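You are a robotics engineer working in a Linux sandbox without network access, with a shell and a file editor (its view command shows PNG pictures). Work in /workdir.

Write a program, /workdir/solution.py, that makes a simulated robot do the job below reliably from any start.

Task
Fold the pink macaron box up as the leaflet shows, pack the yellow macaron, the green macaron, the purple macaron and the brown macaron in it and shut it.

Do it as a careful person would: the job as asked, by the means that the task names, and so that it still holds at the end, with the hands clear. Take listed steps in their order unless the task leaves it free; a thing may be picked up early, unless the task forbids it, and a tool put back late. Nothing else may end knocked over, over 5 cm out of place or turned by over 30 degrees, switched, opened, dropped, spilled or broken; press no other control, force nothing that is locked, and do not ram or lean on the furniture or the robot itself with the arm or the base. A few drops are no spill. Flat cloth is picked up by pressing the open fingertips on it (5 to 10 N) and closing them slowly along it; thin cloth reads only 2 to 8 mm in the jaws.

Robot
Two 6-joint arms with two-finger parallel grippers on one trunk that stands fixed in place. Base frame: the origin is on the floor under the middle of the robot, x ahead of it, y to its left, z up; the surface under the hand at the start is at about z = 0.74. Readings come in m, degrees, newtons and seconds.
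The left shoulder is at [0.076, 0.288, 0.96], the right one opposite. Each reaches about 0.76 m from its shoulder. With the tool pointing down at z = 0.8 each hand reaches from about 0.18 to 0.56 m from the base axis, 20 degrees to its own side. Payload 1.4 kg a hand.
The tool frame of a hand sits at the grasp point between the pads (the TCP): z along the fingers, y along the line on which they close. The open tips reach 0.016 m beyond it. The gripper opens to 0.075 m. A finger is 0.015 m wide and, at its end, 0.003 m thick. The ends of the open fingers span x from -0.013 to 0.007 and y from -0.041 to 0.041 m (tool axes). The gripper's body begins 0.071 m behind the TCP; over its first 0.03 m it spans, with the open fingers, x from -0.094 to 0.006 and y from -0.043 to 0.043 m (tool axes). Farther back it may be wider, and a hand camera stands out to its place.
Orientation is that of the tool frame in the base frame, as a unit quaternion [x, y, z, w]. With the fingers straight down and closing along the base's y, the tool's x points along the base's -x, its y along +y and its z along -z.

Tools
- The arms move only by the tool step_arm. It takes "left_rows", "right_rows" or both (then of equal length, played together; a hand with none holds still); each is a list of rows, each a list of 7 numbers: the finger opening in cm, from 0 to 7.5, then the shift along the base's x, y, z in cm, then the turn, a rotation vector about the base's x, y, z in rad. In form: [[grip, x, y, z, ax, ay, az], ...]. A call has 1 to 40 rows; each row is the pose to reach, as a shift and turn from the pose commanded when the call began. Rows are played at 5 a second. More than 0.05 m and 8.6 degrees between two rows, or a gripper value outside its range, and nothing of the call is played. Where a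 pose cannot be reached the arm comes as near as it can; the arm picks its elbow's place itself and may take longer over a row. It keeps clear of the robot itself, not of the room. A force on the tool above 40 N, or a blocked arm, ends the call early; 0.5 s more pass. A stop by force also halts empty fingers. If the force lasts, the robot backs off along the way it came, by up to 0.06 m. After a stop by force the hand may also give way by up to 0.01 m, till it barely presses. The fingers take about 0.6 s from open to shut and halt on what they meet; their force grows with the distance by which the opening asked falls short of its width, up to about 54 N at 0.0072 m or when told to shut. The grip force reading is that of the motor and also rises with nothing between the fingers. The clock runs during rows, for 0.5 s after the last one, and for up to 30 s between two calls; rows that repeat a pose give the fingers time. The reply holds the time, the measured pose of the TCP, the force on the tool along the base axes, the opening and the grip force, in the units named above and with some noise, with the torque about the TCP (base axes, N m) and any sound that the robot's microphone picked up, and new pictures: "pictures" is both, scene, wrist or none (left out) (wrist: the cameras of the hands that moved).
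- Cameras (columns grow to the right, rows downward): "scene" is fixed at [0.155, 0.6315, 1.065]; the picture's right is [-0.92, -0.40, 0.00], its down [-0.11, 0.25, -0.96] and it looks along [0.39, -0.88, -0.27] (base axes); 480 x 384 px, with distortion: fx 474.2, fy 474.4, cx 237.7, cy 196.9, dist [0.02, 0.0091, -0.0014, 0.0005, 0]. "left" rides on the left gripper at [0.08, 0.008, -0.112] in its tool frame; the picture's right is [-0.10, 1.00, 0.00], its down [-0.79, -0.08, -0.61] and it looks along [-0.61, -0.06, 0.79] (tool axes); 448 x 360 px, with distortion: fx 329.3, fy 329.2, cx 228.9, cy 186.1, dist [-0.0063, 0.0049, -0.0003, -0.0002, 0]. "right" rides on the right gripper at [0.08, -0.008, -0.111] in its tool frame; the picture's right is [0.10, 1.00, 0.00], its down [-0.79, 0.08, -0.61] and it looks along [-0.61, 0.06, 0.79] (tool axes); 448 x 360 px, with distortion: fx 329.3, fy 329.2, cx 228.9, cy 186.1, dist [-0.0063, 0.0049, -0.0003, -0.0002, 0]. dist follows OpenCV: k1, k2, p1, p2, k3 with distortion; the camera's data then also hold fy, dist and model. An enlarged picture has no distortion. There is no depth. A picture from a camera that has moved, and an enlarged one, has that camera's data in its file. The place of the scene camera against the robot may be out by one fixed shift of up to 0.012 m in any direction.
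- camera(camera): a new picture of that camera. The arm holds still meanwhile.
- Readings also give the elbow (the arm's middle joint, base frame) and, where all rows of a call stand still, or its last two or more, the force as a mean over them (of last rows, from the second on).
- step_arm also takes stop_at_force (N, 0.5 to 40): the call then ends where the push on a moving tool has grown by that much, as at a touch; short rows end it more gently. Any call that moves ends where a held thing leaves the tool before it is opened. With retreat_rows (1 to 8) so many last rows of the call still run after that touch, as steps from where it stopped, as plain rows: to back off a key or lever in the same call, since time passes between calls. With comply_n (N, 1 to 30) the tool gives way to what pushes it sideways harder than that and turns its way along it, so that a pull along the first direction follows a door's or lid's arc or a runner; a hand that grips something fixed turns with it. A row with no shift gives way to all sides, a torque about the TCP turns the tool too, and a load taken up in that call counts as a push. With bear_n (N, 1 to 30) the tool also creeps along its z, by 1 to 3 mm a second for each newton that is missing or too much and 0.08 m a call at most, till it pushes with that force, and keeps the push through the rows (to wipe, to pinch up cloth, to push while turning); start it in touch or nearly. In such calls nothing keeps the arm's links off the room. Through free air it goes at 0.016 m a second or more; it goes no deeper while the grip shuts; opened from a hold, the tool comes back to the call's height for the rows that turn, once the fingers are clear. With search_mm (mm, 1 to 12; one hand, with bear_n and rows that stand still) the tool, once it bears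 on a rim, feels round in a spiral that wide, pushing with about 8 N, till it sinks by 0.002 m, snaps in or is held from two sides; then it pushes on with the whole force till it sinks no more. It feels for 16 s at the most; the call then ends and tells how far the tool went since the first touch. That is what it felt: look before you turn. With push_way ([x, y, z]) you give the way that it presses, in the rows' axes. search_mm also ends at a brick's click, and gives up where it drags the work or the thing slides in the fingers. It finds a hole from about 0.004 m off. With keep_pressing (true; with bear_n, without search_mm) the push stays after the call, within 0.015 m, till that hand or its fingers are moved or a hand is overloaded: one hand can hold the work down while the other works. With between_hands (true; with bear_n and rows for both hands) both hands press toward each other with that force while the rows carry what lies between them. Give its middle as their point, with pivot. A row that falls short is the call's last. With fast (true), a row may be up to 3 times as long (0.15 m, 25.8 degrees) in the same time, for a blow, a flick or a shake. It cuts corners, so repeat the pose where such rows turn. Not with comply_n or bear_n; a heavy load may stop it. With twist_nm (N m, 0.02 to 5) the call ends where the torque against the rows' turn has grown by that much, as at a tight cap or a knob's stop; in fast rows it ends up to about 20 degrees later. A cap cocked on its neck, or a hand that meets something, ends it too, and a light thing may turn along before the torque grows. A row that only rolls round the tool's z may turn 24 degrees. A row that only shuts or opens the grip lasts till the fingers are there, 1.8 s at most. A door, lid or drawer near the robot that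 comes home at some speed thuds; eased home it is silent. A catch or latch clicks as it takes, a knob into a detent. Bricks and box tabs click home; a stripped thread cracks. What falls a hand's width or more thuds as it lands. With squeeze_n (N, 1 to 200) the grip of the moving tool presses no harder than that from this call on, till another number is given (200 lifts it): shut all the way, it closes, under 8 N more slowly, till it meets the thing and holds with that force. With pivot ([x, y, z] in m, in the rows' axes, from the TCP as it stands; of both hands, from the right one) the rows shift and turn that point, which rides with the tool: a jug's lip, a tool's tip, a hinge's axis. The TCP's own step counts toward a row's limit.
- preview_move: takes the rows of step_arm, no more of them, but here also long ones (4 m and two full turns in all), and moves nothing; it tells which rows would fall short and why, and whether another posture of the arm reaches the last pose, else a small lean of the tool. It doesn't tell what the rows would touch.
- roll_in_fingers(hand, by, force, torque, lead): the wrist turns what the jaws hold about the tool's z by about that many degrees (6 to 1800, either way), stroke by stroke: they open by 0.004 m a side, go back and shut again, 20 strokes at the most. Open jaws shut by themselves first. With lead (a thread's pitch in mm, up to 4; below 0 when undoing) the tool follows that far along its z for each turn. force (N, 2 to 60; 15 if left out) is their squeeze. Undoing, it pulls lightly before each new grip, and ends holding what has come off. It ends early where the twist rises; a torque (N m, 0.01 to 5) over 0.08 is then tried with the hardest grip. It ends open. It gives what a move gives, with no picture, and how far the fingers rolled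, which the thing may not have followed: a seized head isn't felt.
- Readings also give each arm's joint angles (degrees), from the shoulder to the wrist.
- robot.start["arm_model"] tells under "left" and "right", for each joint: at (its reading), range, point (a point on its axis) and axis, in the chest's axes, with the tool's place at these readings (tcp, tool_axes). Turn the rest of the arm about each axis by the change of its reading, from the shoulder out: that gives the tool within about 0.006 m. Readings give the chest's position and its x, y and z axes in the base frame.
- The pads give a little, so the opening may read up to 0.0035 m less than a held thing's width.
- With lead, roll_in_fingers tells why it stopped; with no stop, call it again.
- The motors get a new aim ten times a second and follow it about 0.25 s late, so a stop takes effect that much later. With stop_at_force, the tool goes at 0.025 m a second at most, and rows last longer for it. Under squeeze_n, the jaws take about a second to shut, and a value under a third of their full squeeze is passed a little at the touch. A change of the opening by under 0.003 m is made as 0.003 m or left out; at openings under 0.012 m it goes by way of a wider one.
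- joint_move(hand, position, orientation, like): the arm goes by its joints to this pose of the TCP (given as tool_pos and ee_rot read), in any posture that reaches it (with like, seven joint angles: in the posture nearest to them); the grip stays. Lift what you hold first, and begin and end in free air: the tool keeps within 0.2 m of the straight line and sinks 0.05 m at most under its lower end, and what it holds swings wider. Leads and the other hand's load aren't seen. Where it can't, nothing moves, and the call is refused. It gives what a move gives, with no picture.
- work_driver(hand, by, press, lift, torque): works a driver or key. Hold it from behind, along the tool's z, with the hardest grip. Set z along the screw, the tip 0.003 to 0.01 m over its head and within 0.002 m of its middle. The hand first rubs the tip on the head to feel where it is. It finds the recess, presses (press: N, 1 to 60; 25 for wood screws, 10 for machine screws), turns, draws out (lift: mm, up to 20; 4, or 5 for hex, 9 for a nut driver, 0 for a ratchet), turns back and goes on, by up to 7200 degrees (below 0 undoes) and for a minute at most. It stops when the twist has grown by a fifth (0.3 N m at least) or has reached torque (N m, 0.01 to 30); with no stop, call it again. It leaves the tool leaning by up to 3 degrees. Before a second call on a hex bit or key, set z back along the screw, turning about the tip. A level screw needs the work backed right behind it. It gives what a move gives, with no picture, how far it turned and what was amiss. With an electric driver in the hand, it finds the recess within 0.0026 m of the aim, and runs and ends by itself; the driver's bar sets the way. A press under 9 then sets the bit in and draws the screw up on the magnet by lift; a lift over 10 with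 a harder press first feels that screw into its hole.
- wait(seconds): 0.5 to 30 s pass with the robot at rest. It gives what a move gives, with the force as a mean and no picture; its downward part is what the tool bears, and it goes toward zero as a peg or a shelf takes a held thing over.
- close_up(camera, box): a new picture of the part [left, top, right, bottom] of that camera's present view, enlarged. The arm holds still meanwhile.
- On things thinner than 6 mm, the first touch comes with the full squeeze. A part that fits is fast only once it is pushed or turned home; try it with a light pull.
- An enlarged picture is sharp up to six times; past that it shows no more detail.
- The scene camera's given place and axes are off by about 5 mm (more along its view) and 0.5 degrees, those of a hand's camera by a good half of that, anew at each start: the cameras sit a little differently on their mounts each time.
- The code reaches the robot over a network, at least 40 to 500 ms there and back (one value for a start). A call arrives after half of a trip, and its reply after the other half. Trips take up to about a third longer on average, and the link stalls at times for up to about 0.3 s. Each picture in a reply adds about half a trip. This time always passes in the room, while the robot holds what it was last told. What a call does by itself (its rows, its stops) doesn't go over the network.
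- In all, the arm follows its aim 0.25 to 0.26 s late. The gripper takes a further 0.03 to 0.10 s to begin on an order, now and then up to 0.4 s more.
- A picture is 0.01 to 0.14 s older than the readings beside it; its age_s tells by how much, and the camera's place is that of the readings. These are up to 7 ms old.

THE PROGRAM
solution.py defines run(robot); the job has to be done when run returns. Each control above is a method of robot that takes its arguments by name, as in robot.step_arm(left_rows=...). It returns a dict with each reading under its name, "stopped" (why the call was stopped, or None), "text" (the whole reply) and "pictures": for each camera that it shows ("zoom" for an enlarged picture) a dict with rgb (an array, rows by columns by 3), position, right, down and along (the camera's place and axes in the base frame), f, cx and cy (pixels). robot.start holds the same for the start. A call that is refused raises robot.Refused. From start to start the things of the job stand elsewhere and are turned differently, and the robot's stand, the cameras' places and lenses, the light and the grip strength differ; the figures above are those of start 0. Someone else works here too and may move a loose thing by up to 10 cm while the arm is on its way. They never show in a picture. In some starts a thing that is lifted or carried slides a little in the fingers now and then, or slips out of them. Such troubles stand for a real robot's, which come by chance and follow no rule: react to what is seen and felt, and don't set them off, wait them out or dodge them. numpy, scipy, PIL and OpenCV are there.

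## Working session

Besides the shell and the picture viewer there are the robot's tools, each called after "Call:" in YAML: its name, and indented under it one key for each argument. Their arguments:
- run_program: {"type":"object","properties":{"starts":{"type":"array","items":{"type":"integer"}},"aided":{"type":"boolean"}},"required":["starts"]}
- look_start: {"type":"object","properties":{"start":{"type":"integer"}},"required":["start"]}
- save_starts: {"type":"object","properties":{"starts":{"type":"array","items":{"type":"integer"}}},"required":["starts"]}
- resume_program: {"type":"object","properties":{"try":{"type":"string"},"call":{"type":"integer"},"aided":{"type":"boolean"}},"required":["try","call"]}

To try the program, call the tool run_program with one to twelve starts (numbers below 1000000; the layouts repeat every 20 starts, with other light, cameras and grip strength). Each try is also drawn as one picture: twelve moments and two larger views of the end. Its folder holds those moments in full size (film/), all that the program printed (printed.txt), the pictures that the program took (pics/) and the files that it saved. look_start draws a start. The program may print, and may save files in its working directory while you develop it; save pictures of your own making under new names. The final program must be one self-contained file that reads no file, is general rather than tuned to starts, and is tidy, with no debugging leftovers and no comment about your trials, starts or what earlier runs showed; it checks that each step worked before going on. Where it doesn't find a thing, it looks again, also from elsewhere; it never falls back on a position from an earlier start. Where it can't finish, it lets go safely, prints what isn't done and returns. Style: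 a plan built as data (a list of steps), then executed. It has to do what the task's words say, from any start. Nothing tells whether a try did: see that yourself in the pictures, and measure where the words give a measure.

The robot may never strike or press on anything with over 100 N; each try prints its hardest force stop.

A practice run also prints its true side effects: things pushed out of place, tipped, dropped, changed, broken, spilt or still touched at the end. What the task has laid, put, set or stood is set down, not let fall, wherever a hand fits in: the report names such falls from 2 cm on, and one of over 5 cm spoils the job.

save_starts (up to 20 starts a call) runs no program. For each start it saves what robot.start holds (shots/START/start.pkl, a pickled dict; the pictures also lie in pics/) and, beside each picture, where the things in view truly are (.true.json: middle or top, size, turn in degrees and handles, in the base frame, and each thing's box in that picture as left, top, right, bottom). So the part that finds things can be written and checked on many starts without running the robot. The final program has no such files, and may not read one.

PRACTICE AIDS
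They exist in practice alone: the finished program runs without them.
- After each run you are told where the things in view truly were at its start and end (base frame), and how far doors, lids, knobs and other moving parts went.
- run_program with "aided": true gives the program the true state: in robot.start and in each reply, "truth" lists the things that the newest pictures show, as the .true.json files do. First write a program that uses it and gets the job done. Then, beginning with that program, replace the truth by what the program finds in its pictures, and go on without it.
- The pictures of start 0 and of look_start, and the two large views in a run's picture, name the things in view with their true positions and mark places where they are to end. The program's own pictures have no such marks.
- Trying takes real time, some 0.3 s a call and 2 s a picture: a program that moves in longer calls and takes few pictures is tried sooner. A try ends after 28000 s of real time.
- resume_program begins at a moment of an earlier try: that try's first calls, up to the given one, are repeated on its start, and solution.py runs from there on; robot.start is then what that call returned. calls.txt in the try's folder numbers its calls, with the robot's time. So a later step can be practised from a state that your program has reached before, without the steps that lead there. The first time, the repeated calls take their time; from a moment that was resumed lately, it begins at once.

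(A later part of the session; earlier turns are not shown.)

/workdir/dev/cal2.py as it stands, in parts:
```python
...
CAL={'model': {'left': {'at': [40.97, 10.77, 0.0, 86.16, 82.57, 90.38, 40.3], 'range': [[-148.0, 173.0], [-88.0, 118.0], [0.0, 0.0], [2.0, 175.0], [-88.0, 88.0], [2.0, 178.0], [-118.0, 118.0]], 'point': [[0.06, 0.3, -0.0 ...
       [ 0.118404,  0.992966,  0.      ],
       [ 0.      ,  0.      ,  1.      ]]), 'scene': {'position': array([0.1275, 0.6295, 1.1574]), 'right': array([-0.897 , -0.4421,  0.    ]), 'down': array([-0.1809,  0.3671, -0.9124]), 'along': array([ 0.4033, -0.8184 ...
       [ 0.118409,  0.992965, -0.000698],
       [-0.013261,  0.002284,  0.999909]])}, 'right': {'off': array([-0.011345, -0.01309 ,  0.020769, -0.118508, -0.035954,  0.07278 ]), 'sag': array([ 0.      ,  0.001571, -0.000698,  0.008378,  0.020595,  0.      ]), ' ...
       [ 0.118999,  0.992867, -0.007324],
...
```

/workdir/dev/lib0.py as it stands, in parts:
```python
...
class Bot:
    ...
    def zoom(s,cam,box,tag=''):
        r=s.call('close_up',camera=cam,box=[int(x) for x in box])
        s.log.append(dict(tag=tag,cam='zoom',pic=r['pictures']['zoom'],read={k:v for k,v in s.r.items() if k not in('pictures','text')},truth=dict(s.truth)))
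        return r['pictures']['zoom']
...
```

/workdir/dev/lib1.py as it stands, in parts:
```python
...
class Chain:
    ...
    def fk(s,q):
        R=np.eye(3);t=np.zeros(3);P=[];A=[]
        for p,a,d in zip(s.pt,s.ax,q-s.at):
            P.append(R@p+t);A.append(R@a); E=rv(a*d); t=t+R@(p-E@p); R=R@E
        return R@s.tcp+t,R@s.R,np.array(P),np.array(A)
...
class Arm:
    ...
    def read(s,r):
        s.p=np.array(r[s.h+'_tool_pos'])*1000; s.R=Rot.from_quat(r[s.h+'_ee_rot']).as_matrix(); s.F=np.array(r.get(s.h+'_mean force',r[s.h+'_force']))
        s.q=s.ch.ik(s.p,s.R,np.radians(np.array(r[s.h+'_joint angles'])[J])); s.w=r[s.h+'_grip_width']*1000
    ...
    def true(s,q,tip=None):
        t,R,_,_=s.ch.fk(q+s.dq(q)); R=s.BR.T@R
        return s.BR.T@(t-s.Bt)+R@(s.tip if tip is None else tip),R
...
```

View /workdir/start0/pics/000_scene.png

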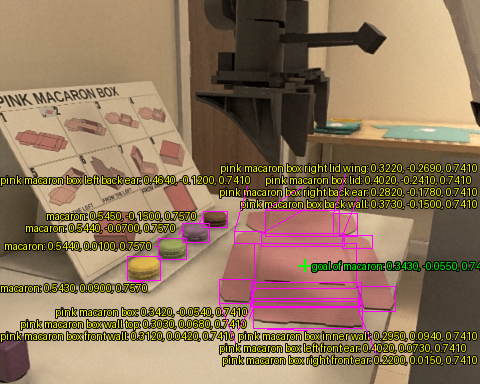

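```bash
cd /workdir; cat dev/e3.py; cat dev/e4.py; cat dev/sheet.py; cat dev/vis0.py; ls pics | head -30; ls runs/002_start2/pics | head -50; ls /tmp/*.png /tmp/*.py
```

```text
def main(b):
    b.jump('L',(60,170,150),ori(0)); b.jump('R',(0,-130,150),ori(20))
    b.go(R=[((60,-60,25),ori(0,0,-20),0)])
    b.go(R=[((60,-60,-4),)],step=4,hold=2); b.say('R'); b.see()
    b.L.tip=np.array([0,37.5,16]); U=94
    b.go(L=[((U,139,40),ori(0,0,8),75),((U,139,10),)])
    b.go(L=[((U,139,0),)],step=3,hold=2); b.say('L'); z0=b.at('L')[2]
    b.go(L=[((U,121,z0+.3),)],step=3,hold=2); b.say('L')
    def arc(r,a): t=np.radians(a); return ((U,73+r*np.cos(t),z0+r*np.sin(t)),)
    for a in (10,25,40):
        b.go(L=[arc(47,a-5),arc(47,a)],step=2); b.say('L'); b.angles(f'a{a}')
    b.see((U,100,25),160)
    b.go(L=[arc(70,40)],step=4); b.angles('rel');b.call('wait',seconds=5); b.angles('  5s')
    b.go(L=[((U,140,8),ori(0,0,25))],step=8);b.see((U,100,25),160)
    for v,z in((112,12),(95,25),(74,30),(62,28),(52,22),(45,16)):
        b.go(L=[((U,v+15,z),),((U,v,z),)],step=5,hold=1); b.say('L');b.see((U,80,30),160,f'v{v}')
        b.go(L=[((U,v+10,z),),((U,125,10),)],step=8,hold=1); b.angles('  rel'); b.call('wait',seconds=5); b.angles('  5s')
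    b.see((U,80,40),160); b.call('wait',seconds=30); b.angles('  30s')
import re
def main(b):
    rng=np.random.default_rng(0); out=[]
    def rows(a,qs):
        T=[a.ch.fk(q)[:2] for q in qs]
        return [[a.g/10,*((p-a.cp)/10).tolist(),*logR(R@a.cR.T).tolist()] for p,R in T]
    ok=lambda a,qs: all(((q>a.ch.lim[:,0]+.03)&(q<a.ch.lim[:,1]-.03)).all() for q in qs)
    for k in range(8):
        b.jump('L',(0,260,150),ori(0))
        RR=ori(rng.uniform(-40,130),rng.uniform(-15,5),rng.uniform(-35,0))
        b.jump('R',(-20,-70,90),RR); g=75*(k%2); b.go(R=[((-20,-70,90),RR,g)],L=[((0,260,150),ori(0),75*(k//2%2))])
        for i in range(25):
            Q=ori(rng.uniform(-130,40),rng.uniform(-15,5),rng.uniform(0,35)); u=rng.uniform(-100,60); z=90+rng.uniform(-20,40)
            qs=[b.L.solve(np.array([u,v,z]),Q,b.L.q) for v in np.r_[240,220:-95:-8]][:40]
            qs=[q for q in qs if ok(b.L,[q])]
            if len(qs)<20: continue
            t=b.robot.preview_move(left_rows=rows(b.L,qs))['text']
            out.append(dict(qs=qs,qr=b.R.qc,gl=b.L.g,gr=b.R.g,text=t))
    b.jump('R',(0,-300,150),ori(0))
    for i in range(40):
        Q=ori(rng.uniform(-130,40),rng.uniform(-15,5),rng.uniform(0,25)); v=rng.uniform(-50,100); z=rng.uniform(0,60)
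        qs=[b.L.solve(np.array([u,v,z]),Q,b.L.q) for u in np.r_[-20:-260:-6]][:40]
        qs=[q for q in qs if ok(b.L,[q])]
        if len(qs)<20: continue
        t=b.robot.preview_move(left_rows=rows(b.L,qs))['text']
        out.append(dict(qs=qs,qr=b.R.qc,gl=b.L.g,gr=b.R.g,text=t))
    pickle.dump(out,open('pv.pkl','wb'))
    for o in out[:3]+out[-3:]: print(o['text'][:260])
import sys,pickle,glob,cv2,numpy as np
d=sorted(glob.glob('/workdir/runs/*'))[-1] if len(sys.argv)<2 or sys.argv[1]=='-' else glob.glob(f'/workdir/runs/{sys.argv[1]}*')[0]
L=pickle.load(open(d+'/log.pkl','rb'))
if len(sys.argv)>2 and sys.argv[2]!='-': L=eval(sys.argv[2])
n=int(sys.argv[3]) if len(sys.argv)>3 else 4; W=int(sys.argv[4]) if len(sys.argv)>4 else 384
z=[]
for l in L:
    im=cv2.resize(l['pic']['rgb'],(W,W*4//5),interpolation=cv2.INTER_AREA)[...,::-1].copy(); im=(255*(im/255)**0.8).astype('u1'); cv2.putText(im,f"{l['n']} {l['tag']}",(4,16),0,.55,(255,255,0),2); z.append(im)
while len(z)%n: z.append(z[0]*0)
cv2.imwrite('/tmp/g.png',np.vstack([np.hstack(z[i:i+n]) for i in range(0,len(z),n)])); print(d,len(L))
import cv2,numpy as np,pickle
from scipy.spatial.transform import Rotation as Rot
from scipy.optimize import least_squares
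from scipy.ndimage import map_coordinates
np.set_printoptions(precision=3,suppress=True,linewidth=170)
def rv(v): return Rot.from_rotvec(v).as_matrix()
def logR(R): return Rot.from_matrix(R).as_rotvec()
HALF=[(50.5,-307.5),(61,-269.5),(67.3,-269),(67.3,-262),(105.5,-246),(105.5,-171),(96,-153),(84,-139),(69,-130),(69.5,-124.7),(69.5,-76.5),(73.5,-76.5),(73.5,-130.5),(107,-130.5),(118,-113),(118,-74),(119.7,-73),(119.7,73),(118,74),(118,113),(107,131),(73.5,131),(73.5,76.5),(71.5,76.5),(71.5,124),(68,124.6),(68,131.4),(64.5,176),(56,176),(54,179),(23,179),(21,176)]
def outline(H): 
    H=np.array(H,float); return np.vstack([H,H[::-1]*[-1,1]])
def samples(H,step=4):
    P=outline(H); out=[]
    for i in range(len(P)):
        a,b=P[i],P[(i+1)%len(P)]; L=np.linalg.norm(b-a)
        if L<9: continue
        t=(b-a)/L; n=np.array([t[1],-t[0]])
        slit=69.2<abs(a[0])<74 and 69.2<abs(b[0])<74
        if slit: continue
        for s in np.linspace(3,L-3,max(2,int(L/step))): out.append([*(a+t*s),*n,i])
    return np.array(out)
def camT(p):
    R=np.c_[p['right'],p['down'],p['along']]; u,_,v=np.linalg.svd(R); return np.array(p['position']),u@v
def proj(p,X):
    x=X[...,0]/X[...,2];y=X[...,1]/X[...,2]
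    if 'dist' in p:
        k1,k2,p1,p2,k3=p['dist'];r=x*x+y*y;g=1+r*(k1+r*(k2+r*k3))
        x,y=x*g+2*p1*x*y+p2*(r+2*x*x),y*g+p1*(r+2*y*y)+2*p2*x*y
    return np.stack([p['cx']+p['f']*x,p['cy']+p.get('fy',p['f'])*y],-1)
def pinkmap(rgb):
    im=cv2.GaussianBlur(rgb.astype('f4'),(0,0),0.6)
    return im[...,0]+0.55*im[...,2]-1.55*im[...,1]-0.0*im[...,1],im.mean(2)
def find(p,pm,lum,t,R,S,rng):
    X=np.c_[S[:,:2],np.zeros(len(S))]/1000; N=np.c_[S[:,2:4],np.zeros(len(S))]
    Xc=(X-t)@R; ok=Xc[:,2]>0.03
    a=proj(p,Xc); tg=proj(p,(X+np.c_[-N[:,1],N[:,0],N[:,2]]*1e-3-t)@R)-a; nn=proj(p,(X+N*1e-3-t)@R)-a
    n=np.c_[tg[:,1],-tg[:,0]];n/=np.linalg.norm(n,axis=1)[:,None];n*=np.sign((n*nn).sum(1))[:,None]
    k=np.arange(-rng-3,rng+3.01,0.5); Q=a[:,None]+n[:,None]*k[None,:,None]
    Hh,W=pm.shape
    ok&=((Q>1)&(Q<[W-2,Hh-2])).all((1,2))
    pr=map_coordinates(pm,[Q[...,1],Q[...,0]],order=1); lu=map_coordinates(lum,[Q[...,1],Q[...,0]],order=1)
    g=pr[:,:-12]-pr[:,12:]
    g2=pr[:,4:-8]-pr[:,8:-4]
    j=np.argmax(g+g2,1); i=np.arange(len(S))
    hi,lo=pr[i,j],pr[i,j+12]
    w=np.clip((pr[i[:,None],j[:,None]+np.arange(13)]-lo[:,None])/np.maximum(hi-lo,1)[:,None],0,1)
    off=k[j]+(w.sum(1)-0.5)*0.5
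    ok&=(hi-lo>15)&(lo<0.5*hi)&(lu[i,np.minimum(j+14,len(k)-1)]>0.75*lu[i,j])
    return X[ok],n[ok],(a+n*off[:,None])[ok],S[ok]
def fit(p,t,R,S,rngs=(20,10,5,3,3)):
    pm,lum=pinkmap(p['rgb']); t0,R0=t,R; x=np.zeros(6)
    for rg in rngs:
        X,n,q,SS=find(p,pm,lum,t,R,S,rg)
        if len(X)<10: return None
        def f(x): return np.r_[((proj(p,(X-t0-x[:3])@(rv(x[3:])@R0))-q)*n).sum(1),x[:3]/0.02,x[3:]/0.08]
        s=least_squares(f,x,loss='cauchy',f_scale=max(0.5,rg/6),x_scale=[.001]*3+[.003]*3); x=s.x
        t,R=t0+x[:3],rv(x[3:])@R0
    return dict(t=t,R=R,res=f(x)[:-6],X=X,n=n,q=q,S=SS,cov=np.linalg.inv(s.jac.T@s.jac))
000_left.json
000_left.png
000_right.json
000_right.png
000_scene.json
000_scene.png
001_zoom.json
001_zoom.png
002_zoom.json
002_zoom.png
003_zoom.json
003_zoom.png
004_zoom.json
004_zoom.png
005_zoom.json
005_zoom.png
006_zoom.json
006_zoom.png
007_zoom.json
007_zoom.png
/tmp/a.py
/tmp/f.py
/tmp/f2.py
/tmp/f3.py
/tmp/f4.py
/tmp/f5.py
/tmp/g.png
/tmp/grid_left.png
/tmp/grid_right.png
/tmp/grid_scene.png
/tmp/l.png
/tmp/mkcal.py
/tmp/p.py
/tmp/r.py
/tmp/z.png
```

```bash
cd /workdir; python3 -c "
import cv2,glob
for f in sorted(glob.glob('runs/002_start2/pics/*zoom.png')): print(f,cv2.imread(f).shape)
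"; cat /tmp/f5.py; cat /tmp/mkcal.py; cat dev/kin0.py
```

```text
runs/002_start2/pics/001_zoom.png (384, 480, 3)
runs/002_start2/pics/002_zoom.png (384, 480, 3)
runs/002_start2/pics/003_zoom.png (384, 480, 3)
runs/002_start2/pics/004_zoom.png (384, 480, 3)
runs/002_start2/pics/005_zoom.png (384, 480, 3)
runs/002_start2/pics/006_zoom.png (384, 480, 3)
runs/002_start2/pics/007_zoom.png (384, 480, 3)
import sys; sys.path.insert(0,'/workdir/dev')
from vis0 import *; from kin0 import *
np.set_printoptions(precision=2)
st=pickle.load(open('/workdir/shots/2/start.pkl','rb'))
D,HALF=pickle.load(open('/tmp/D.pkl','rb'))
c=np.array([0.332,-0.008,0.743])
for h in D:
  ch=Chain(st['arm_model'][h])
  for d in D[h]:
    t,R,P,A=ch.fk(d['q'],True); d['tau']=np.cross(A,t-P)@d['F'][:3]+A@d['F'][3:]; d['T0']=(t,R)
    d['W']=np.linalg.cholesky(np.linalg.inv(d['fit']['cov'])).T
  ct0=np.mean([d['Rt'].T@(d['t']-d['p']) for d in D[h]],0)
  blocks=dict(off=(6,.1),bt=(3,.03),byaw=(1,.02),btilt=(2,.03),cam=(3,.004),camr=(3,.006),grav=(6,.02),fric=(6,.02),gain=(6,.03),sign=(6,.02),tool=(3,.03),toolr=(3,.1),len=(18,.005),axis=(18,.02))
  for mode in('off bt','off bt cam camr','off bt cam camr btilt byaw','off bt cam camr grav','off bt cam camr grav fric','off bt cam camr grav fric gain','off bt cam camr grav fric btilt byaw','off bt cam camr grav fric len','off bt cam camr grav fric axis'):
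    ks=mode.split(); sig=np.concatenate([[blocks[k][1]]*blocks[k][0] for k in ks])
    def un(x):
        X={k:np.zeros(v[0]) for k,v in blocks.items()};i=0
        for k in ks: X[k]=x[i:i+blocks[k][0]];i+=blocks[k][0]
        return X
    import copy
    def f(x,show=False):
        X=un(x); out=[];B=rv([0,0,np.radians(6.8)]); E=rv(np.r_[X['btilt'],X['byaw']])
        c2=copy.copy(ch);c2.pt=ch.pt+X['len'].reshape(6,3);c2.ax=ch.ax+X['axis'].reshape(6,3);c2.ax/=np.linalg.norm(c2.ax,axis=1)[:,None]
        for d in D[h]:
            dq=X['off']+X['grav']*(d['g']-[0,8,4.7,0,0,0])+X['fric']*d['tau']+X['gain']*(d['q']-ch.at)
            t,R=c2.fk(d['q']+dq); t0,R0=d['T0']; ct=R0.T@(d['t']-t0)+X['cam'];cR=rv(X['camr'])@R0.T@d['R']
            t,R=t+R@ct,R@cR
            R=E@R;t=E@(t-ch.pt[0])+ch.pt[0]+X['bt']
            r=d['fit']; out.append(d['W']@np.r_[B.T@(t-c)-r['t'],logR(B.T@R@r['R'].T)]/np.sqrt(len(r['X'])))
        if show: return np.array(out)
        return np.r_[np.concatenate(out)*8,x/sig]
    s=least_squares(f,np.zeros(len(sig)),x_scale=0.01,max_nfev=12);X=un(s.x)
    o=np.linalg.norm(f(s.x,True),axis=1)
    print(h,'px rms %.3f'%np.sqrt((o**2).mean()),' '.join(k+str((X[k]*(1000 if k in('bt','cam','len') else 57.3)).round(2)) for k in ks))
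import pickle,numpy as np,sys
sys.path.insert(0,'/workdir/dev')
from lib1 import *
np.set_printoptions(precision=6)
st=pickle.load(open('/workdir/shots/2/start.pkl','rb'))
c=np.array([332,-8,740.]);B=Rz(6.8)
raw=dict(left=([0.11,0.8,0.05,-0.06,1.28,-1.87],[0.64,-5.9,3.22],[0,0.02,0,0.63,1.55,0],[-0.04,-0.77,0]),right=([-0.65,-0.75,1.19,-6.79,-2.06,4.17],[-23.53,-5.44,-3.08],[0,0.09,-0.04,0.48,1.18,0],[-0.42,-1.24,-0.03]))
cal=dict(model=st['arm_model'],Bt=c,BR=B,scene={k:v for k,v in st['pictures']['scene'].items() if k!='rgb'})
for h,(o,bt,g,tl) in raw.items():
    E=rv(np.radians(tl)); p0=Chain(st['arm_model'][h]).pt[0]
    cal[h]=dict(off=np.radians(o),sag=np.radians(g),Bt=E.T@(c-bt-p0)+p0,BR=E.T@B)
open('/workdir/dev/cal2.py','w').write('from numpy import array\nCAL='+repr(cal)+'\n')
import numpy as np
def rod(a,t):
    K=np.array([[0,-a[2],a[1]],[a[2],0,-a[0]],[-a[1],a[0],0]]); return np.eye(3)+np.sin(t)*K+(1-np.cos(t))*K@K
J=[0,1,3,4,5,6]
class Chain:
    def __init__(s,m,chest=(0,0,0.96)):
        s.at=np.radians(np.array(m['at'])[J]); s.pt=np.array(m['point'])[J]+chest; s.ax=np.array(m['axis'])[J]; s.ax/=np.linalg.norm(s.ax,axis=1)[:,None]
        s.tcp=np.array(m['tcp'])+chest; u,_,v=np.linalg.svd(np.array(m['tool_axes']).T); s.R=u@v
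        s.lim=np.radians(np.array(m['range'])[J])
    def fk(s,q,full=False):
        R=np.eye(3);t=np.zeros(3);P=[];A=[]
        for p,a,d in zip(s.pt,s.ax,q-s.at):
            P.append(R@p+t);A.append(R@a); E=rod(a,d); t=t+R@(p-E@p); R=R@E
        if full: return R@s.tcp+t,R@s.R,np.array(P),np.array(A)
        return R@s.tcp+t,R@s.R
    def ik(s,p,R,q):
        from vis0 import logR
        q=np.array(q,float)
        for _ in range(30):
            t,Q,P,A=s.fk(q,True); e=np.r_[p-t,logR(R@Q.T)*0.15]
            if abs(e).max()<1e-6: break
            Jm=np.vstack([np.cross(A,t-P).T,A.T*0.15]); d=np.linalg.solve(Jm.T@Jm+1e-6*np.eye(6),Jm.T@e); q+=d*min(1,0.4/abs(d).max())
        return q
    def grav(s,q):
        t,R,P,A=s.fk(q,True)
        ms=[(1,1.47,(P[1]+P[2])/2),(2,0.98,(P[2]+P[3])/2),(3,0.47,(P[3]+P[4])/2),(4,0.4,P[5]),(5,0.65,P[5]+R@[0.0,0,0.03])]
        return np.array([sum(m*np.cross(c-P[j],[0,0,-9.81])@A[j] for k,m,c in ms if k>=j) for j in range(6)])
```

View /workdir/runs/002_start2/pics/001_zoom.png

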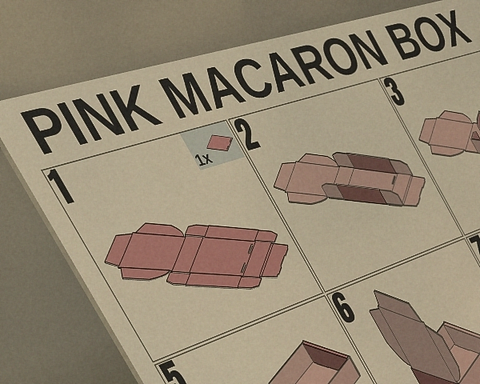

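```bash
cd /workdir; python3 -c "
import cv2,glob,numpy as np
z=[cv2.imread(f) for f in sorted(glob.glob('runs/002_start2/pics/*zoom.png'))[1:7]]
cv2.imwrite('/tmp/g.png',np.vstack([np.hstack(z[:3]),np.hstack(z[3:6])]))
"; python3 - <<E
import pickle
o=pickle.load(open('/workdir/runs/012_start2/pv.pkl','rb'))
print(len(o))
for x in o[:6]+o[-4:]: print(x['text'][:400]); print()
import json,glob
print(open('/workdir/shots/2/pics/000_scene.true.json').read()[:3500])
E
```

```text
240
left hand would fall short: row 38, 39 (row 38: the arm would meet the other arm; short by 0.009 m and 0.0 degrees; no clear posture reaches the last pose from here; it does with the tool turned by [-7.0, -11.0, 7.0] degrees about the base axes)

left hand would fall short: row 2, 3, 4, 5, 6, 7, 8, 9, 10, 11, 12, 13, 14, 15, 16, 17, 18, 19, 20, 21, 22, 23, 24, 25, 26, 27, 28, 29, 30, 31, 32, 33, 34, 35, 36, 37, 38, 39, 40 (row 2: the arm would meet the robot's body; short by 0.017 m and 0.0 degrees; no clear posture reaches the last pose from here; it does with the tool turned by [-13.0, 6.0, -3.0] degrees about the base axes)

left hand would fall short: row 27, 28, 29, 30, 31, 32, 33, 34, 35, 36, 37, 38, 39, 40 (row 27: the arm would meet the other arm; short by 0.008 m and 0.0 degrees; no clear posture reaches the last pose from here)

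left hand would fall short: row 27, 28, 29, 30, 31, 32, 33, 34, 35, 36, 37, 38, 39, 40 (row 27: the arm would meet the other arm; short by 0.003 m and 0.0 degrees; no clear posture reaches the last pose from here; it does with the tool turned by [10.0, -28.0, 2.0] degrees about the base axes)

every row is in reach

left hand would fall short: row 38, 39, 40 (row 38: the arm would meet the other arm; short by 0.005 m and 0.0 degrees; no clear posture reaches the last pose from here; it does with the tool turned by [-15.0, 1.0, -1.0] degrees about the base axes)

left hand would fall short: row 11, 12, 13, 14, 15, 16, 17, 18, 19, 20, 21, 22, 23, 24, 25, 26, 27, 28, 29, 30, 31, 32, 33, 34, 35, 36, 37, 38, 39, 40 (row 11: the arm would meet the robot's body; short by 0.009 m and 0.0 degrees; no clear posture reaches the last pose from here)

left hand would fall short: row 13, 14, 15, 16, 17, 18, 19, 20, 21, 22, 23, 24, 25, 26, 27, 28, 29, 30, 31, 32, 33, 34, 35, 36, 37, 38, 39, 40 (row 13: the arm would meet the robot's body; short by 0.004 m and 0.0 degrees; no clear posture reaches the last pose from here)

left hand would fall short: row 10, 11, 12, 13, 14, 15, 16, 17, 18, 19, 20, 21, 22, 23, 24, 25, 26, 27, 28, 29, 30, 31, 32, 33, 34, 35, 36, 37, 38, 39, 40 (row 10: the arm would meet the robot's body; short by 0.003 m and 0.0 degrees; no clear posture reaches the last pose from here)

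left hand would fall short: row 11, 12, 13, 14, 15, 16, 17, 18, 19, 20, 21, 22, 23, 24, 25, 26, 27, 28, 29, 30, 31, 32, 33, 34, 35, 36, 37, 38, 39, 40 (row 11: the arm would meet the robot's body; short by 0.008 m and 0.0 degrees; no clear posture reaches the last pose from here)

{"time_s": 0.0, "things": [{"name": "pink macaron box", "centre": [0.332, -0.008, 0.741], "size": [0.143, 0.153, 0.003], "yaw": -173.0, "tilt": 0, "foot_top_z": [0.74, 0.743], "box": [239, 235, 348, 300]}, {"name": "macaron", "centre": [0.535, 0.101, 0.757], "size": [0.046, 0.046, 0.023], "yaw": 91.0, "tilt": 0, "foot_top_z": [0.746, 0.769], "box": [138, 248, 168, 271]}, {"name": "pink macaron box inside", "top": [0.332, -0.009, 0.743], "size": [0.116, 0.116], "yaw": -173.0}, {"name": "macaron", "centre": [0.537, 0.021, 0.757], "size": [0.046, 0.046, 0.023], "yaw": 131.0, "tilt": 0, "foot_top_z": [0.746, 0.769], "box": [166, 226, 193, 248]}, {"name": "macaron", "centre": [0.538, -0.059, 0.757], "size": [0.046, 0.046, 0.023], "yaw": 171.0, "tilt": 0, "foot_top_z": [0.746, 0.769], "box": [189, 209, 214, 228]}, {"name": "macaron", "centre": [0.54, -0.139, 0.757], "size": [0.046, 0.046, 0.023], "yaw": -149.0, "tilt": 0, "foot_top_z": [0.746, 0.769], "box": [209, 194, 232, 211]}, {"name": "pink macaron box back wall", "centre": [0.343, -0.108, 0.741], "moves": "turns", "axis": [-0.99, -0.12, 0.0], "pivot": [0.341, -0.084, 0.741], "now": -0.0, "shut_open": [90.0, 0.0], "box": [268, 224, 351, 248]}, {"name": "pink macaron box right back ear", "centre": [0.249, -0.118, 0.741], "handles": [[0.255, -0.138, 0.741]], "moves": "turns", "axis": [-0.99, -0.12, 0.0], "pivot": [0.245, -0.092, 0.741], "now": 0.0, "shut_open": [90.0, 0.0], "box": [350, 235, 377, 253]}, {"name": "pink macaron box lid", "centre": [0.355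, -0.203, 0.741], "moves": "turns", "axis": [-0.99, -0.12, 0.0], "pivot": [0.346, -0.132, 0.741], "now": 0.0, "shut_open": [90.0, 0.0], "box": [277, 195, 358, 235]}, {"name": "pink macaron box right lid wing", "centre": [0.27, -0.216, 0.741], "handles": [[0.258, -0.228, 0.741]], "moves": "turns", "axis": [-0.12, 0.99, 0.0], "pivot": [0.288, -0.211, 0.741], "now": 0.0, "shut_open": [90.0, 0.0], "box": [349, 205, 377, 235]}, {"name": "pink macaron box right side", "centre": [0.237, -0.019, 0.741], "moves": "turns", "axis": [-0.12, 0.99, 0.0], "pivot": [0.261, -0.016, 0.741], "now": -0.0, "shut_open": [90.0, 0.0], "box": [334, 249, 377, 306]}, {"name": "pink macaron box left back ear", "centre": [0.438, -0.096, 0.741], "handles": [[0.431, -0.118, 0.741]], "moves": "turns", "axis": [-0.99, -0.12, 0.0], "pivot": [0.436, -0.069, 0.741], "now": 0.0, "shut_open": [90.0, 0.0], "box": [243, 220, 273, 236]}, {"name": "pink macaron box left lid wing", "centre": [0.44, -0.196, 0.741], "handles": [[0.455, -0.205, 0.741]], "moves": "turns", "axis": [0.12, -0.99, 0.0], "pivot": [0.421, -0.195, 0.741], "now": 0.0, "shut_open": [90.0, 0.0], "box": [264, 196, 293, 224]}, {"name": "pink macaron box right front ear", "centre": [0.225, 0.083, 0.741], "handles": [[0.227, 0.106, 0.741]], "moves": "turns", "axis": [0.99, 0.12, 0.0], "pivot": [0.228, 0.054, 0.741], "now": -0.0, "shut_open": [90.0, 0.0], "box": [330, 298, 367, 331]}, {"name": "pink macaron box left side", "centre": [0.427, 0.003, 0.741], "moves": "turns", "axis": [0.12, -0.99, 0.0], "pivot": [0.403, 0.0, 0.741], "now": -0.0, "shut_open": [90.0, 0.0], "box": [212, 232, 266, 280]}, {"name": "pink macaron box front wall", "centre": [0.32, 0.092, 0.741], "moves": "turns", "axis": [0.99, 0.12, 0.0], "pivot": [0.323, 0.068, 0.741], "now":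 -0.0, "shut_open": [90.0, 0.0], "box": [228, 281, 334, 321]}]}
```

View /tmp/g.png

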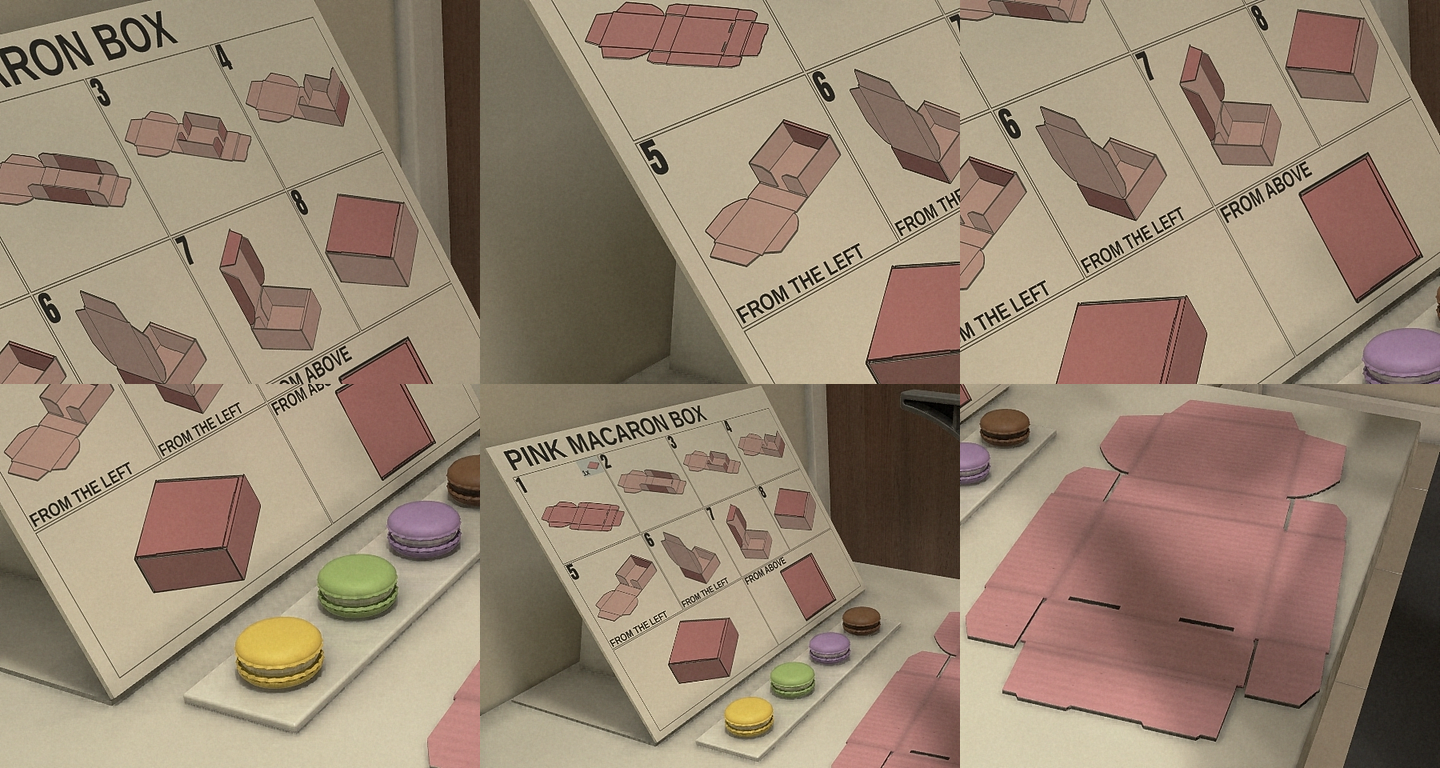

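```bash
mkdir -p /workdir/dev && cd /workdir/dev && cat > clr.py <<'E'
import re,pickle,numpy as np
from lib1 import *
from cal2 import CAL
CH={h:Chain(CAL['model'][h]) for h in('left','right')}
def bounds():
    out=[]
    for o in pickle.load(open('/workdir/runs/012_start2/pv.pkl','rb')):
        m=re.search(r'\(row (\d+): the arm would meet the (other arm|robot.s body); short by ([\d.]+) m',o['text'])
        if not m: continue
        k=int(m[1])-1; d=float(m[3])*1000
        if k<1: continue
        a,b=o['qs'][k-1],o['qs'][k]; L=np.linalg.norm(CH['left'].fk(a)[0]-CH['left'].fk(b)[0])
        if d>L+1.5: continue
        out.append((m[2][:5],b+(a-b)*d/L,o['qr'],o['gl'],o['gr']))
    return out
if __name__=='__main__':
    B=bounds(); print(len(B),sum(b[0]=='other' for b in B))
    for k,q,qr,gl,gr in B:
        if k=='other': continue
        t,R,P,A=CH['left'].fk(q)
        cam=t+R@[80,8,-112]; w=t+R@[-42.5,0,-167]
        print('tcp',t.round(),'cam',cam.round(),'J5',w.round(),'J4',P[3].round(),'g',gl,'x',R[:,0].round(1))
E
python3 clr.py | head -70
```

```text
176 142
tcp [205. 224. 874.] cam [139. 320. 948.] J5 [ 243.  291. 1029.] J4 [ 242.  290. 1102.] g 0.0 x [-0.9  0.4 -0.2]
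tcp [223. -52. 787.] cam [166.  22. 889.] J5 [232. -73. 958.] J4 [ 230.  -67. 1031.] g 75.0 x [-0.6  0.8 -0.1]
tcp [202.  63. 785.] cam [123. 133. 874.] J5 [225.  93. 953.] J4 [ 214.  109. 1024.] g 75.0 x [-0.9  0.4 -0.2]
tcp [229.  18. 802.] cam [175. 103. 895.] J5 [225.   5. 974.] J4 [ 218.   17. 1046.] g 75.0 x [-0.5  0.8 -0.2]
tcp [247. -52. 775.] cam [174.  19. 867.] J5 [237. -70. 946.] J4 [ 233.  -60. 1018.] g 75.0 x [-0.7  0.7 -0.2]
tcp [262.   6. 762.] cam [176.  54. 859.] J5 [293.  54. 925.] J4 [280.  68. 996.] g 75.0 x [-1.   0.1 -0.1]
tcp [231. -29. 804.] cam [204.  73. 894.] J5 [230. -29. 977.] J4 [ 223.  -15. 1048.] g 75.0 x [-0.3  0.9 -0.2]
tcp [219.  73. 761.] cam [175. 153. 865.] J5 [254.  66. 930.] J4 [ 251.   70. 1003.] g 75.0 x [-0.7  0.7 -0.1]
tcp [279.  68. 775.] cam [173.  73. 863.] J5 [278.  92. 946.] J4 [ 266.  105. 1017.] g 75.0 x [-1.  -0.2 -0.2]
tcp [261.  62. 761.] cam [186. 157. 828.] J5 [250.  96. 930.] J4 [229. 118. 997.] g 75.0 x [-0.7  0.6 -0.4]
tcp [202. -28. 770.] cam [116. -18. 877.] J5 [225.  46. 924.] J4 [213.  67. 993.] g 75.0 x [-0.9 -0.4  0.1]
tcp [195. -17. 808.] cam [115. -32. 919.] J5 [229.  13. 974.] J4 [ 227.   19. 1047.] g 75.0 x [-0.9 -0.4 -0. ]
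tcp [219.  56. 781.] cam [151. 131. 874.] J5 [227.  54. 953.] J4 [ 220.   66. 1025.] g 75.0 x [-0.7  0.6 -0.2]
tcp [218. -23. 802.] cam [132. -31. 910.] J5 [223.  59. 954.] J4 [ 209.   82. 1022.] g 75.0 x [-0.8 -0.6  0.1]
tcp [276.  71. 771.] cam [298. 150. 882.] J5 [222.  52. 934.] J4 [ 213.   63. 1005.] g 75.0 x [ 0.5  0.9 -0. ]
tcp [267. -48. 763.] cam [187.  33. 842.] J5 [260. -32. 935.] J4 [ 249.  -13. 1005.] g 75.0 x [-0.7  0.6 -0.3]
tcp [271.  26. 763.] cam [175.  16. 862.] J5 [285.  42. 934.] J4 [ 280.   50. 1007.] g 75.0 x [-1.  -0.3 -0.1]
tcp [247.  68. 798.] cam [288. 159. 892.] J5 [237.  63. 970.] J4 [ 230.   70. 1043.] g 75.0 x [ 0.4  0.9 -0.2]
tcp [239.   9. 775.] cam [219.  97. 879.] J5 [205. -22. 941.] J4 [ 201.  -13. 1013.] g 75.0 x [-0.   1.  -0.1]
tcp [197. -12. 802.] cam [108.  -4. 906.] J5 [220.  45. 963.] J4 [ 211.   62. 1033.] g 75.0 x [-0.9 -0.3 -0. ]
tcp [259.  -2. 763.] cam [175.  50. 859.] J5 [294.  55. 922.] J4 [280.  70. 992.] g 75.0 x [-1.   0.1 -0.1]
tcp [217. -53. 808.] cam [118. -62. 903.] J5 [209.  13. 967.] J4 [ 199.   36. 1036.] g 75.0 x [-0.8 -0.6 -0.1]
tcp [224.  56. 796.] cam [134.  14. 892.] J5 [216.  94. 964.] J4 [ 209.  105. 1036.] g 75.0 x [-0.7 -0.7 -0.1]
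tcp [190.   9. 778.] cam [ 98.   6. 881.] J5 [213.  27. 948.] J4 [ 211.   34. 1021.] g 75.0 x [-1.  -0.2 -0.1]
tcp [205.  10. 791.] cam [107.  49. 880.] J5 [205.   8. 963.] J4 [ 201.   18. 1036.] g 75.0 x [-0.9  0.3 -0.2]
tcp [202.  74. 776.] cam [130.  50. 891.] J5 [237. 116. 939.] J4 [ 233.  121. 1012.] g 75.0 x [-0.8 -0.5  0.1]
tcp [196.  70. 809.] cam [104.  91. 910.] J5 [216. 143. 965.] J4 [ 199.  160. 1034.] g 75.0 x [-0.9 -0.3 -0. ]
tcp [272. -36. 772.] cam [175.  -7. 864.] J5 [284.  42. 925.] J4 [266.  65. 992.] g 75.0 x [-1.  -0.3 -0.1]
tcp [182. -34. 779.] cam [108.  -6. 891.] J5 [227. -35. 945.] J4 [ 228.  -34. 1018.] g 75.0 x [-1.   0.2  0. ]
tcp [209. -16. 792.] cam [103.  -1. 879.] J5 [201.  63. 945.] J4 [ 185.   92. 1011.] g 75.0 x [-0.9 -0.4 -0.1]
tcp [199. -41. 785.] cam [100. -18. 878.] J5 [208.  34. 940.] J4 [ 194.   61. 1007.] g 75.0 x [-0.9 -0.3 -0.1]
tcp [251.  41. 772.] cam [255. 137. 871.] J5 [219.  28. 941.] J4 [ 210.   41. 1012.] g 75.0 x [ 0.2  1.  -0.1]
tcp [233.  36. 790.] cam [219. 154. 861.] J5 [223.  63. 960.] J4 [ 208.   84. 1028.] g 75.0 x [-0.1  0.9 -0.4]
tcp [255. -10. 811.] cam [288.  76. 914.] J5 [223. -21. 980.] J4 [ 217.  -11. 1052.] g 75.0 x [ 0.4  0.9 -0.1]
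```

```bash
cd /workdir/dev && cat > clr2.py <<'E'
from clr import *
from scipy.optimize import least_squares
from scipy.spatial import cKDTree
def boxpts(lo,hi,st=8):
    g=np.stack(np.meshgrid(*[np.linspace(a,b,max(2,int((b-a)/st)+1)) for a,b in zip(lo,hi)],indexing='ij'),-1).reshape(-1,3)
    return g[((g==lo)|(g==hi)).any(1)]
def hand(g,side=1):
    parts={}
    f=[]
    for z in np.linspace(16,-71,14):
        th=3+(min(16-z,70))/70*19; x0=max(-94,-7.5-(16-z)*1.0)
        for x in np.linspace(x0,7,max(2,int((7-x0)/8))):
            for s in(1,-1): f+=[[x,s*(g/2+th),z],[x,s*g/2,z]]
    parts['finger']=np.array(f); parts['body']=boxpts([-94,-43,-101],[6,43,-71])
    parts['wrist']=np.array([[-42.5+30*np.cos(t),30*np.sin(t),z] for t in np.arange(0,6.28,.4) for z in np.arange(-105,-200,-10)])
    parts['cam']=boxpts([-14,-14,-14],[14,14,14],7)+[80,8*side,-112]
    parts['stalk']=np.array([[x,0,-125] for x in range(-10,70,8)])
    return parts
def world(h,q,g):
    t,R,P,A=CH[h].fk(q); p={k:v@R.T+t for k,v in hand(g,1 if h=='left' else -1).items()}
    return p,P
if __name__=='__main__':
  B=bounds()
  for k,q,qr,gl,gr in B:
    if k=='other': continue
    p,P=world('left',q,gl)
    o=[]
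    for n,X in p.items():
        d=np.hypot(np.maximum(X[:,0]-145,0),np.maximum(X[:,2]-845,0)); i=d.argmin(); o.append((d[i],n,X[i].round()))
    o.sort(key=lambda x:x[0]); print('%.0f %s %s | %.0f %s'%(*o[0],*o[1][:2]))
  res=[]
  for k,q,qr,gl,gr in B:
    if k!='other': continue
    p,P=world('left',q,gl); r,Pr=world('right',qr,gr); o=[]
    for n,X in p.items():
        T=cKDTree(X)
        for m,Y in r.items(): o.append((T.query(Y)[0].min(),n,m))
    res.append(min(o))
  import collections
  D=collections.defaultdict(list)
  for d,n,m in res: D[tuple(sorted((n,m)))].append(int(d))
  for k,v in D.items(): print(k,sorted(v))
E
python3 clr2.py
```

```text
54 finger [197. 216. 860.] | 82 cam
21 finger [166. -80. 848.] | 28 cam
10 cam [118. 147. 855.] | 21 finger
23 finger [167.  -2. 853.] | 36 cam
14 cam [158.  18. 849.] | 39 finger
17 cam [161.  37. 848.] | 56 stalk
25 finger [169. -30. 852.] | 46 body
12 cam [155. 152. 851.] | 28 finger
16 cam [159.  84. 852.] | 57 stalk
19 cam [164. 161. 836.] | 45 stalk
13 cam [124.  -5. 858.] | 19 finger
20 finger [165.  36. 847.] | 39 body
12 cam [147. 143. 857.] | 20 finger
19 finger [164.  38. 847.] | 31 body
21 finger [166.  23. 826.] | 31 body
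21 cam [165.  34. 851.] | 50 stalk
16 cam [161.  26. 845.] | 58 stalk
26 finger [167.  32. 860.] | 49 body
20 finger [165.  17. 831.] | 34 body
20 finger [164.  56. 847.] | 28 body
16 cam [161.  40. 848.] | 56 stalk
20 finger [163.   9. 853.] | 31 body
20 finger [164.  99. 852.] | 28 cam
18 finger [163.  69. 843.] | 20 cam
18 cam [ 93.  39. 863.] | 21 finger
18 finger [163. 128. 841.] | 28 body
19 finger [164. 143. 847.] | 28 body
15 cam [160.  -4. 845.] | 59 stalk
20 finger [165. -89. 839.] | 25 body
14 cam [ 89.  -0. 859.] | 19 finger
14 cam [ 86. -16. 859.] | 19 finger
21 finger [166. -30. 844.] | 38 body
22 finger [167.  58. 844.] | 38 body
26 finger [166. -43. 861.] | 47 body
('finger', 'finger') [0, 0, 0, 0, 0, 0, 0, 1, 1, 1, 1, 1, 1, 1, 1, 1, 1, 1, 1, 1, 1, 1, 1, 1, 1, 1, 1, 2, 2, 3, 5, 5, 10, 16, 19, 24]
('body', 'body') [0, 0, 0, 0, 0, 0, 0, 1, 1, 1, 1, 1, 1, 1, 1, 1, 1, 1, 1, 1, 1, 1, 1, 1, 2, 2, 2, 2, 2, 2, 2, 2, 2, 2, 2, 2, 3, 3, 3, 4, 5, 5, 8, 12, 14, 21, 25]
('body', 'finger') [0, 0, 0, 0, 0, 0, 0, 0, 0, 0, 0, 0, 1, 1, 1, 1, 1, 1, 1, 1, 1, 1, 1, 1, 1, 1, 1, 1, 1, 1, 1, 1, 1, 1, 1, 2, 2, 2, 2, 2, 2, 4, 5, 11, 13, 24]
('body', 'stalk') [2, 4]
('body', 'cam') [1, 1, 1, 1, 1, 2, 2]
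('cam', 'wrist') [1, 2]
('finger', 'wrist') [1]
('cam', 'finger') [1]
```

```bash
cd /workdir/dev && cat > clr3.py <<'E'
from clr2 import *
B=[b for b in bounds() if b[0]=='other']
def pts(h,q):
    t,R,P,A=CH[h].fk(q)
    w=t+R@[-42.5,0,-167]
    return dict(tcp=t,j6=t+R@[-42.5,0,-131],body=t+R@[-42.5,0,-90],j5=w,p5=P[4],j4=P[3],el=P[2],cam=t+R@[80,0,-112])
names=list(pts('left',B[0][1]))
M=np.array([[[np.linalg.norm(pts('left',b[1])[m]-pts('right',b[2])[n]) for n in names] for m in names] for b in B])
print(names); print(M.min(0)); print(np.percentile(M,15,axis=0)); print(np.median(M,0))
def seg(a,b): return a+(b-a)*np.linspace(0,1,25)[:,None]
for nm,ch in(('j4-j5-body',['j4','j5','body']),('j4-j5-j6',['j4','j5','j6']),('el..j6',['el','j4','j5','j6'])):
    d=[]
    for b in B:
        l,r=pts('left',b[1]),pts('right',b[2])
        X=np.vstack([seg(l[a],l[c]) for a,c in zip(ch,ch[1:])]);Y=np.vstack([seg(r[a],r[c]) for a,c in zip(ch,ch[1:])])
        d.append(np.linalg.norm(X[:,None]-Y,axis=2).min())
    print(nm,np.percentile(d,[0,10,25,50,75,90,100]))
E
python3 clr3.py
```

```text
['tcp', 'j6', 'body', 'j5', 'p5', 'j4', 'el', 'cam']
[[ 14.9  91.3  51.3 126.9 128.4 199.9 377.6  93.4]
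 [140.1 103.1  92.6 115.6  89.  141.  257.3  78. ]
 [101.5  83.1  69.7 102.4  90.8 144.6 283.5  51.6]
 [174.9 123.9 119.1 127.1  92.7 139.  237.7 108.9]
 [167.9  92.3  97.   93.6  85.6 107.8 217.1 100.3]
 [244.5 155.9 172.5 145.9 109.  130.1 203.8 159.9]
 [374.8 296.8 312.1 279.9 260.9 256.9 399.5 293.9]
 [107.9  27.5  12.2  45.1  42.6 102.5 277.1  31.2]]
[[ 60.2 131.4  95.8 164.2 161.9 229.2 417.3 141.3]
 [162.2 116.  111.7 126.2 106.5 154.2 347.8 134.9]
 [125.3 102.9  87.1 121.5 109.5 170.4 367.5 122.8]
 [195.5 131.8 137.5 135.6 106.7 149.4 334.8 153.4]
 [196.6 109.5 124.3 106.2  93.2 113.2 317.4 153.1]
 [260.1 172.9 193.5 161.9 139.6 149.9 309.7 196.3]
 [449.4 374.  393.4 367.  355.9 339.2 421.5 383.5]
 [160.7 122.9 111.6 132.4 143.1 169.  333.9 146.1]]
[[ 89.6 161.4 126.3 193.1 190.1 254.5 453.8 186.8]
 [188.  126.  127.8 134.9 123.2 166.  387.9 218.2]
 [152.6 118.3 107.3 136.7 125.9 183.7 407.1 196.9]
 [220.2 143.  152.7 144.4 131.2 158.2 374.  241.8]
 [218.1 127.4 143.9 123.8 101.5 136.9 365.5 224.1]
 [286.7 190.5 210.  179.3 167.5 161.9 349.6 283.9]
 [485.5 423.4 435.3 412.  409.8 385.8 439.9 493.5]
 [201.8 203.7 190.7 216.8 215.6 251.5 410.8 233.7]]
j4-j5-body [ 69.7  84.4  96.6 107.1 117.8 127.1 152.9]
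j4-j5-j6 [103.1 114.2 119.2 125.9 132.5 139.9 171.2]
el..j6 [103.1 114.2 119.2 125.6 132.4 139.9 171.2]
```

```bash
cd /workdir && python3 - <<'E'
import json,glob,pickle,numpy as np
for i in range(20):
    T={}
    mac=[]
    for f in glob.glob(f'shots/{i}/pics/*.true.json'):
        for t in json.load(open(f))['things']:
            if t['name']=='macaron': mac.append(tuple(t['centre'][:2]))
            else: T[t['name']]=t
    st=pickle.load(open(f'shots/{i}/start.pkl','rb'))
    b=T['pink macaron box']; mac=sorted(set(mac),key=lambda p:p[1])
    oth={k:(v.get('centre') or v.get('top'))[:2] for k,v in T.items() if not k.startswith('pink macaron box')}
    print(i,b['centre'][:2],round((b['yaw']+360)%360-180),'mac',mac[0],mac[-1],'cam',np.round(st['pictures']['scene']['position'],2),oth)
E
cat > /tmp/gs.py <<'E'
import cv2,pickle,numpy as np
z=[]
for i in range(20):
    im=pickle.load(open(f'/workdir/shots/{i}/start.pkl','rb'))['pictures']['scene']['rgb'][...,::-1]
    im=cv2.resize(im,(360,288),interpolation=cv2.INTER_AREA); cv2.putText(im,str(i),(4,20),0,.7,(255,255,0),2); z.append(im)
cv2.imwrite('/tmp/g.png',np.vstack([np.hstack(z[i:i+5]) for i in range(0,20,5)]))
E
python3 /tmp/gs.py
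```

```text
0 [0.342, -0.054] 18 mac (0.545, -0.15) (0.543, 0.09) cam [0.16 0.63 1.06] {}
1 [0.269, -0.062] -10 mac (0.446, -0.213) (0.442, 0.027) cam [0.1  0.58 1.12] {}
2 [0.332, -0.008] 7 mac (0.54, -0.139) (0.535, 0.101) cam [0.13 0.63 1.16] {}
3 [0.322, 0.075] -23 mac (0.538, -0.071) (0.539, 0.169) cam [-0.08 -0.94  1.34] {}
4 [0.355, 0.013] -18 mac (0.546, 0.011) (0.543, 0.251) cam [ 0.04 -0.67  1.23] {}
5 [0.318, 0.009] 6 mac (0.53, -0.108) (0.544, 0.131) cam [0.07 0.67 1.03] {}
6 [0.337, -0.035] -18 mac (0.545, -0.12) (0.545, 0.12) cam [0.2  0.67 1.17] {}
7 [0.323, 0.026] 2 mac (0.476, -0.198) (0.492, 0.042) cam [-0.13  1.25  1.52] {'beaded ring': [0.28, 0.295], 'ribbed ring': [0.375, 0.295]}
8 [0.381, 0.069] -34 mac (0.595, -0.12) (0.595, 0.12) cam [ 0.12 -0.87  1.08] {}
9 [0.317, -0.06] -1 mac (0.496, -0.15) (0.495, 0.09) cam [ 0.01 -0.84  1.12] {}
10 [0.357, -0.044] -13 mac (0.54, -0.089) (0.544, 0.15) cam [ 0.21 -0.85  1.09] {}
11 [0.261, -0.013] 7 mac (0.493, -0.123) (0.489, 0.117) cam [-0.06 -0.77  1.12] {'long plate': [0.491, -0.003]}
12 [0.391, 0.002] -17 mac (0.591, -0.092) (0.586, 0.148) cam [0.08 0.67 1.15] {}
13 [0.274, 0.037] -21 mac (0.488, -0.046) (0.495, 0.194) cam [ 0.05 -0.7   1.2 ] {}
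14 [0.384, 0.032] 18 mac (0.595, -0.17) (0.595, 0.07) cam [ 0.07 -0.88  1.08] {'beaded ring': [0.38, 0.345]}
15 [0.303, 0.136] 5 mac (0.475, -0.129) (0.488, 0.111) cam [-0.05  1.06  1.2 ] {'ribbed ring': [0.375, 0.395], 'beaded ring': [0.28, 0.395], 'roller handle': [0.47, 0.395]}
16 [0.229, 0.154] 5 mac (0.428, -0.062) (0.444, 0.177) cam [-0.01  1.13  1.11] {'long plate': [0.436, 0.057], 'roller handle': [0.42, 0.445], 'ribbed ring': [0.325, 0.445], 'beaded ring': [0.23, 0.445]}
17 [0.297, 0.052] -10 mac (0.479, -0.189) (0.491, 0.051) cam [0.1  0.68 1.2 ] {}
18 [0.273, 0.04] 2 mac (0.483, -0.064) (0.491, 0.175) cam [-0.02 -0.9   1.21] {'long plate': [0.487, 0.055], 'ribbed ring': [0.375, 0.445]}
19 [0.273, 0.046] -23 mac (0.495, -0.07) (0.495, 0.17) cam [0.21 0.77 1.04] {}
```

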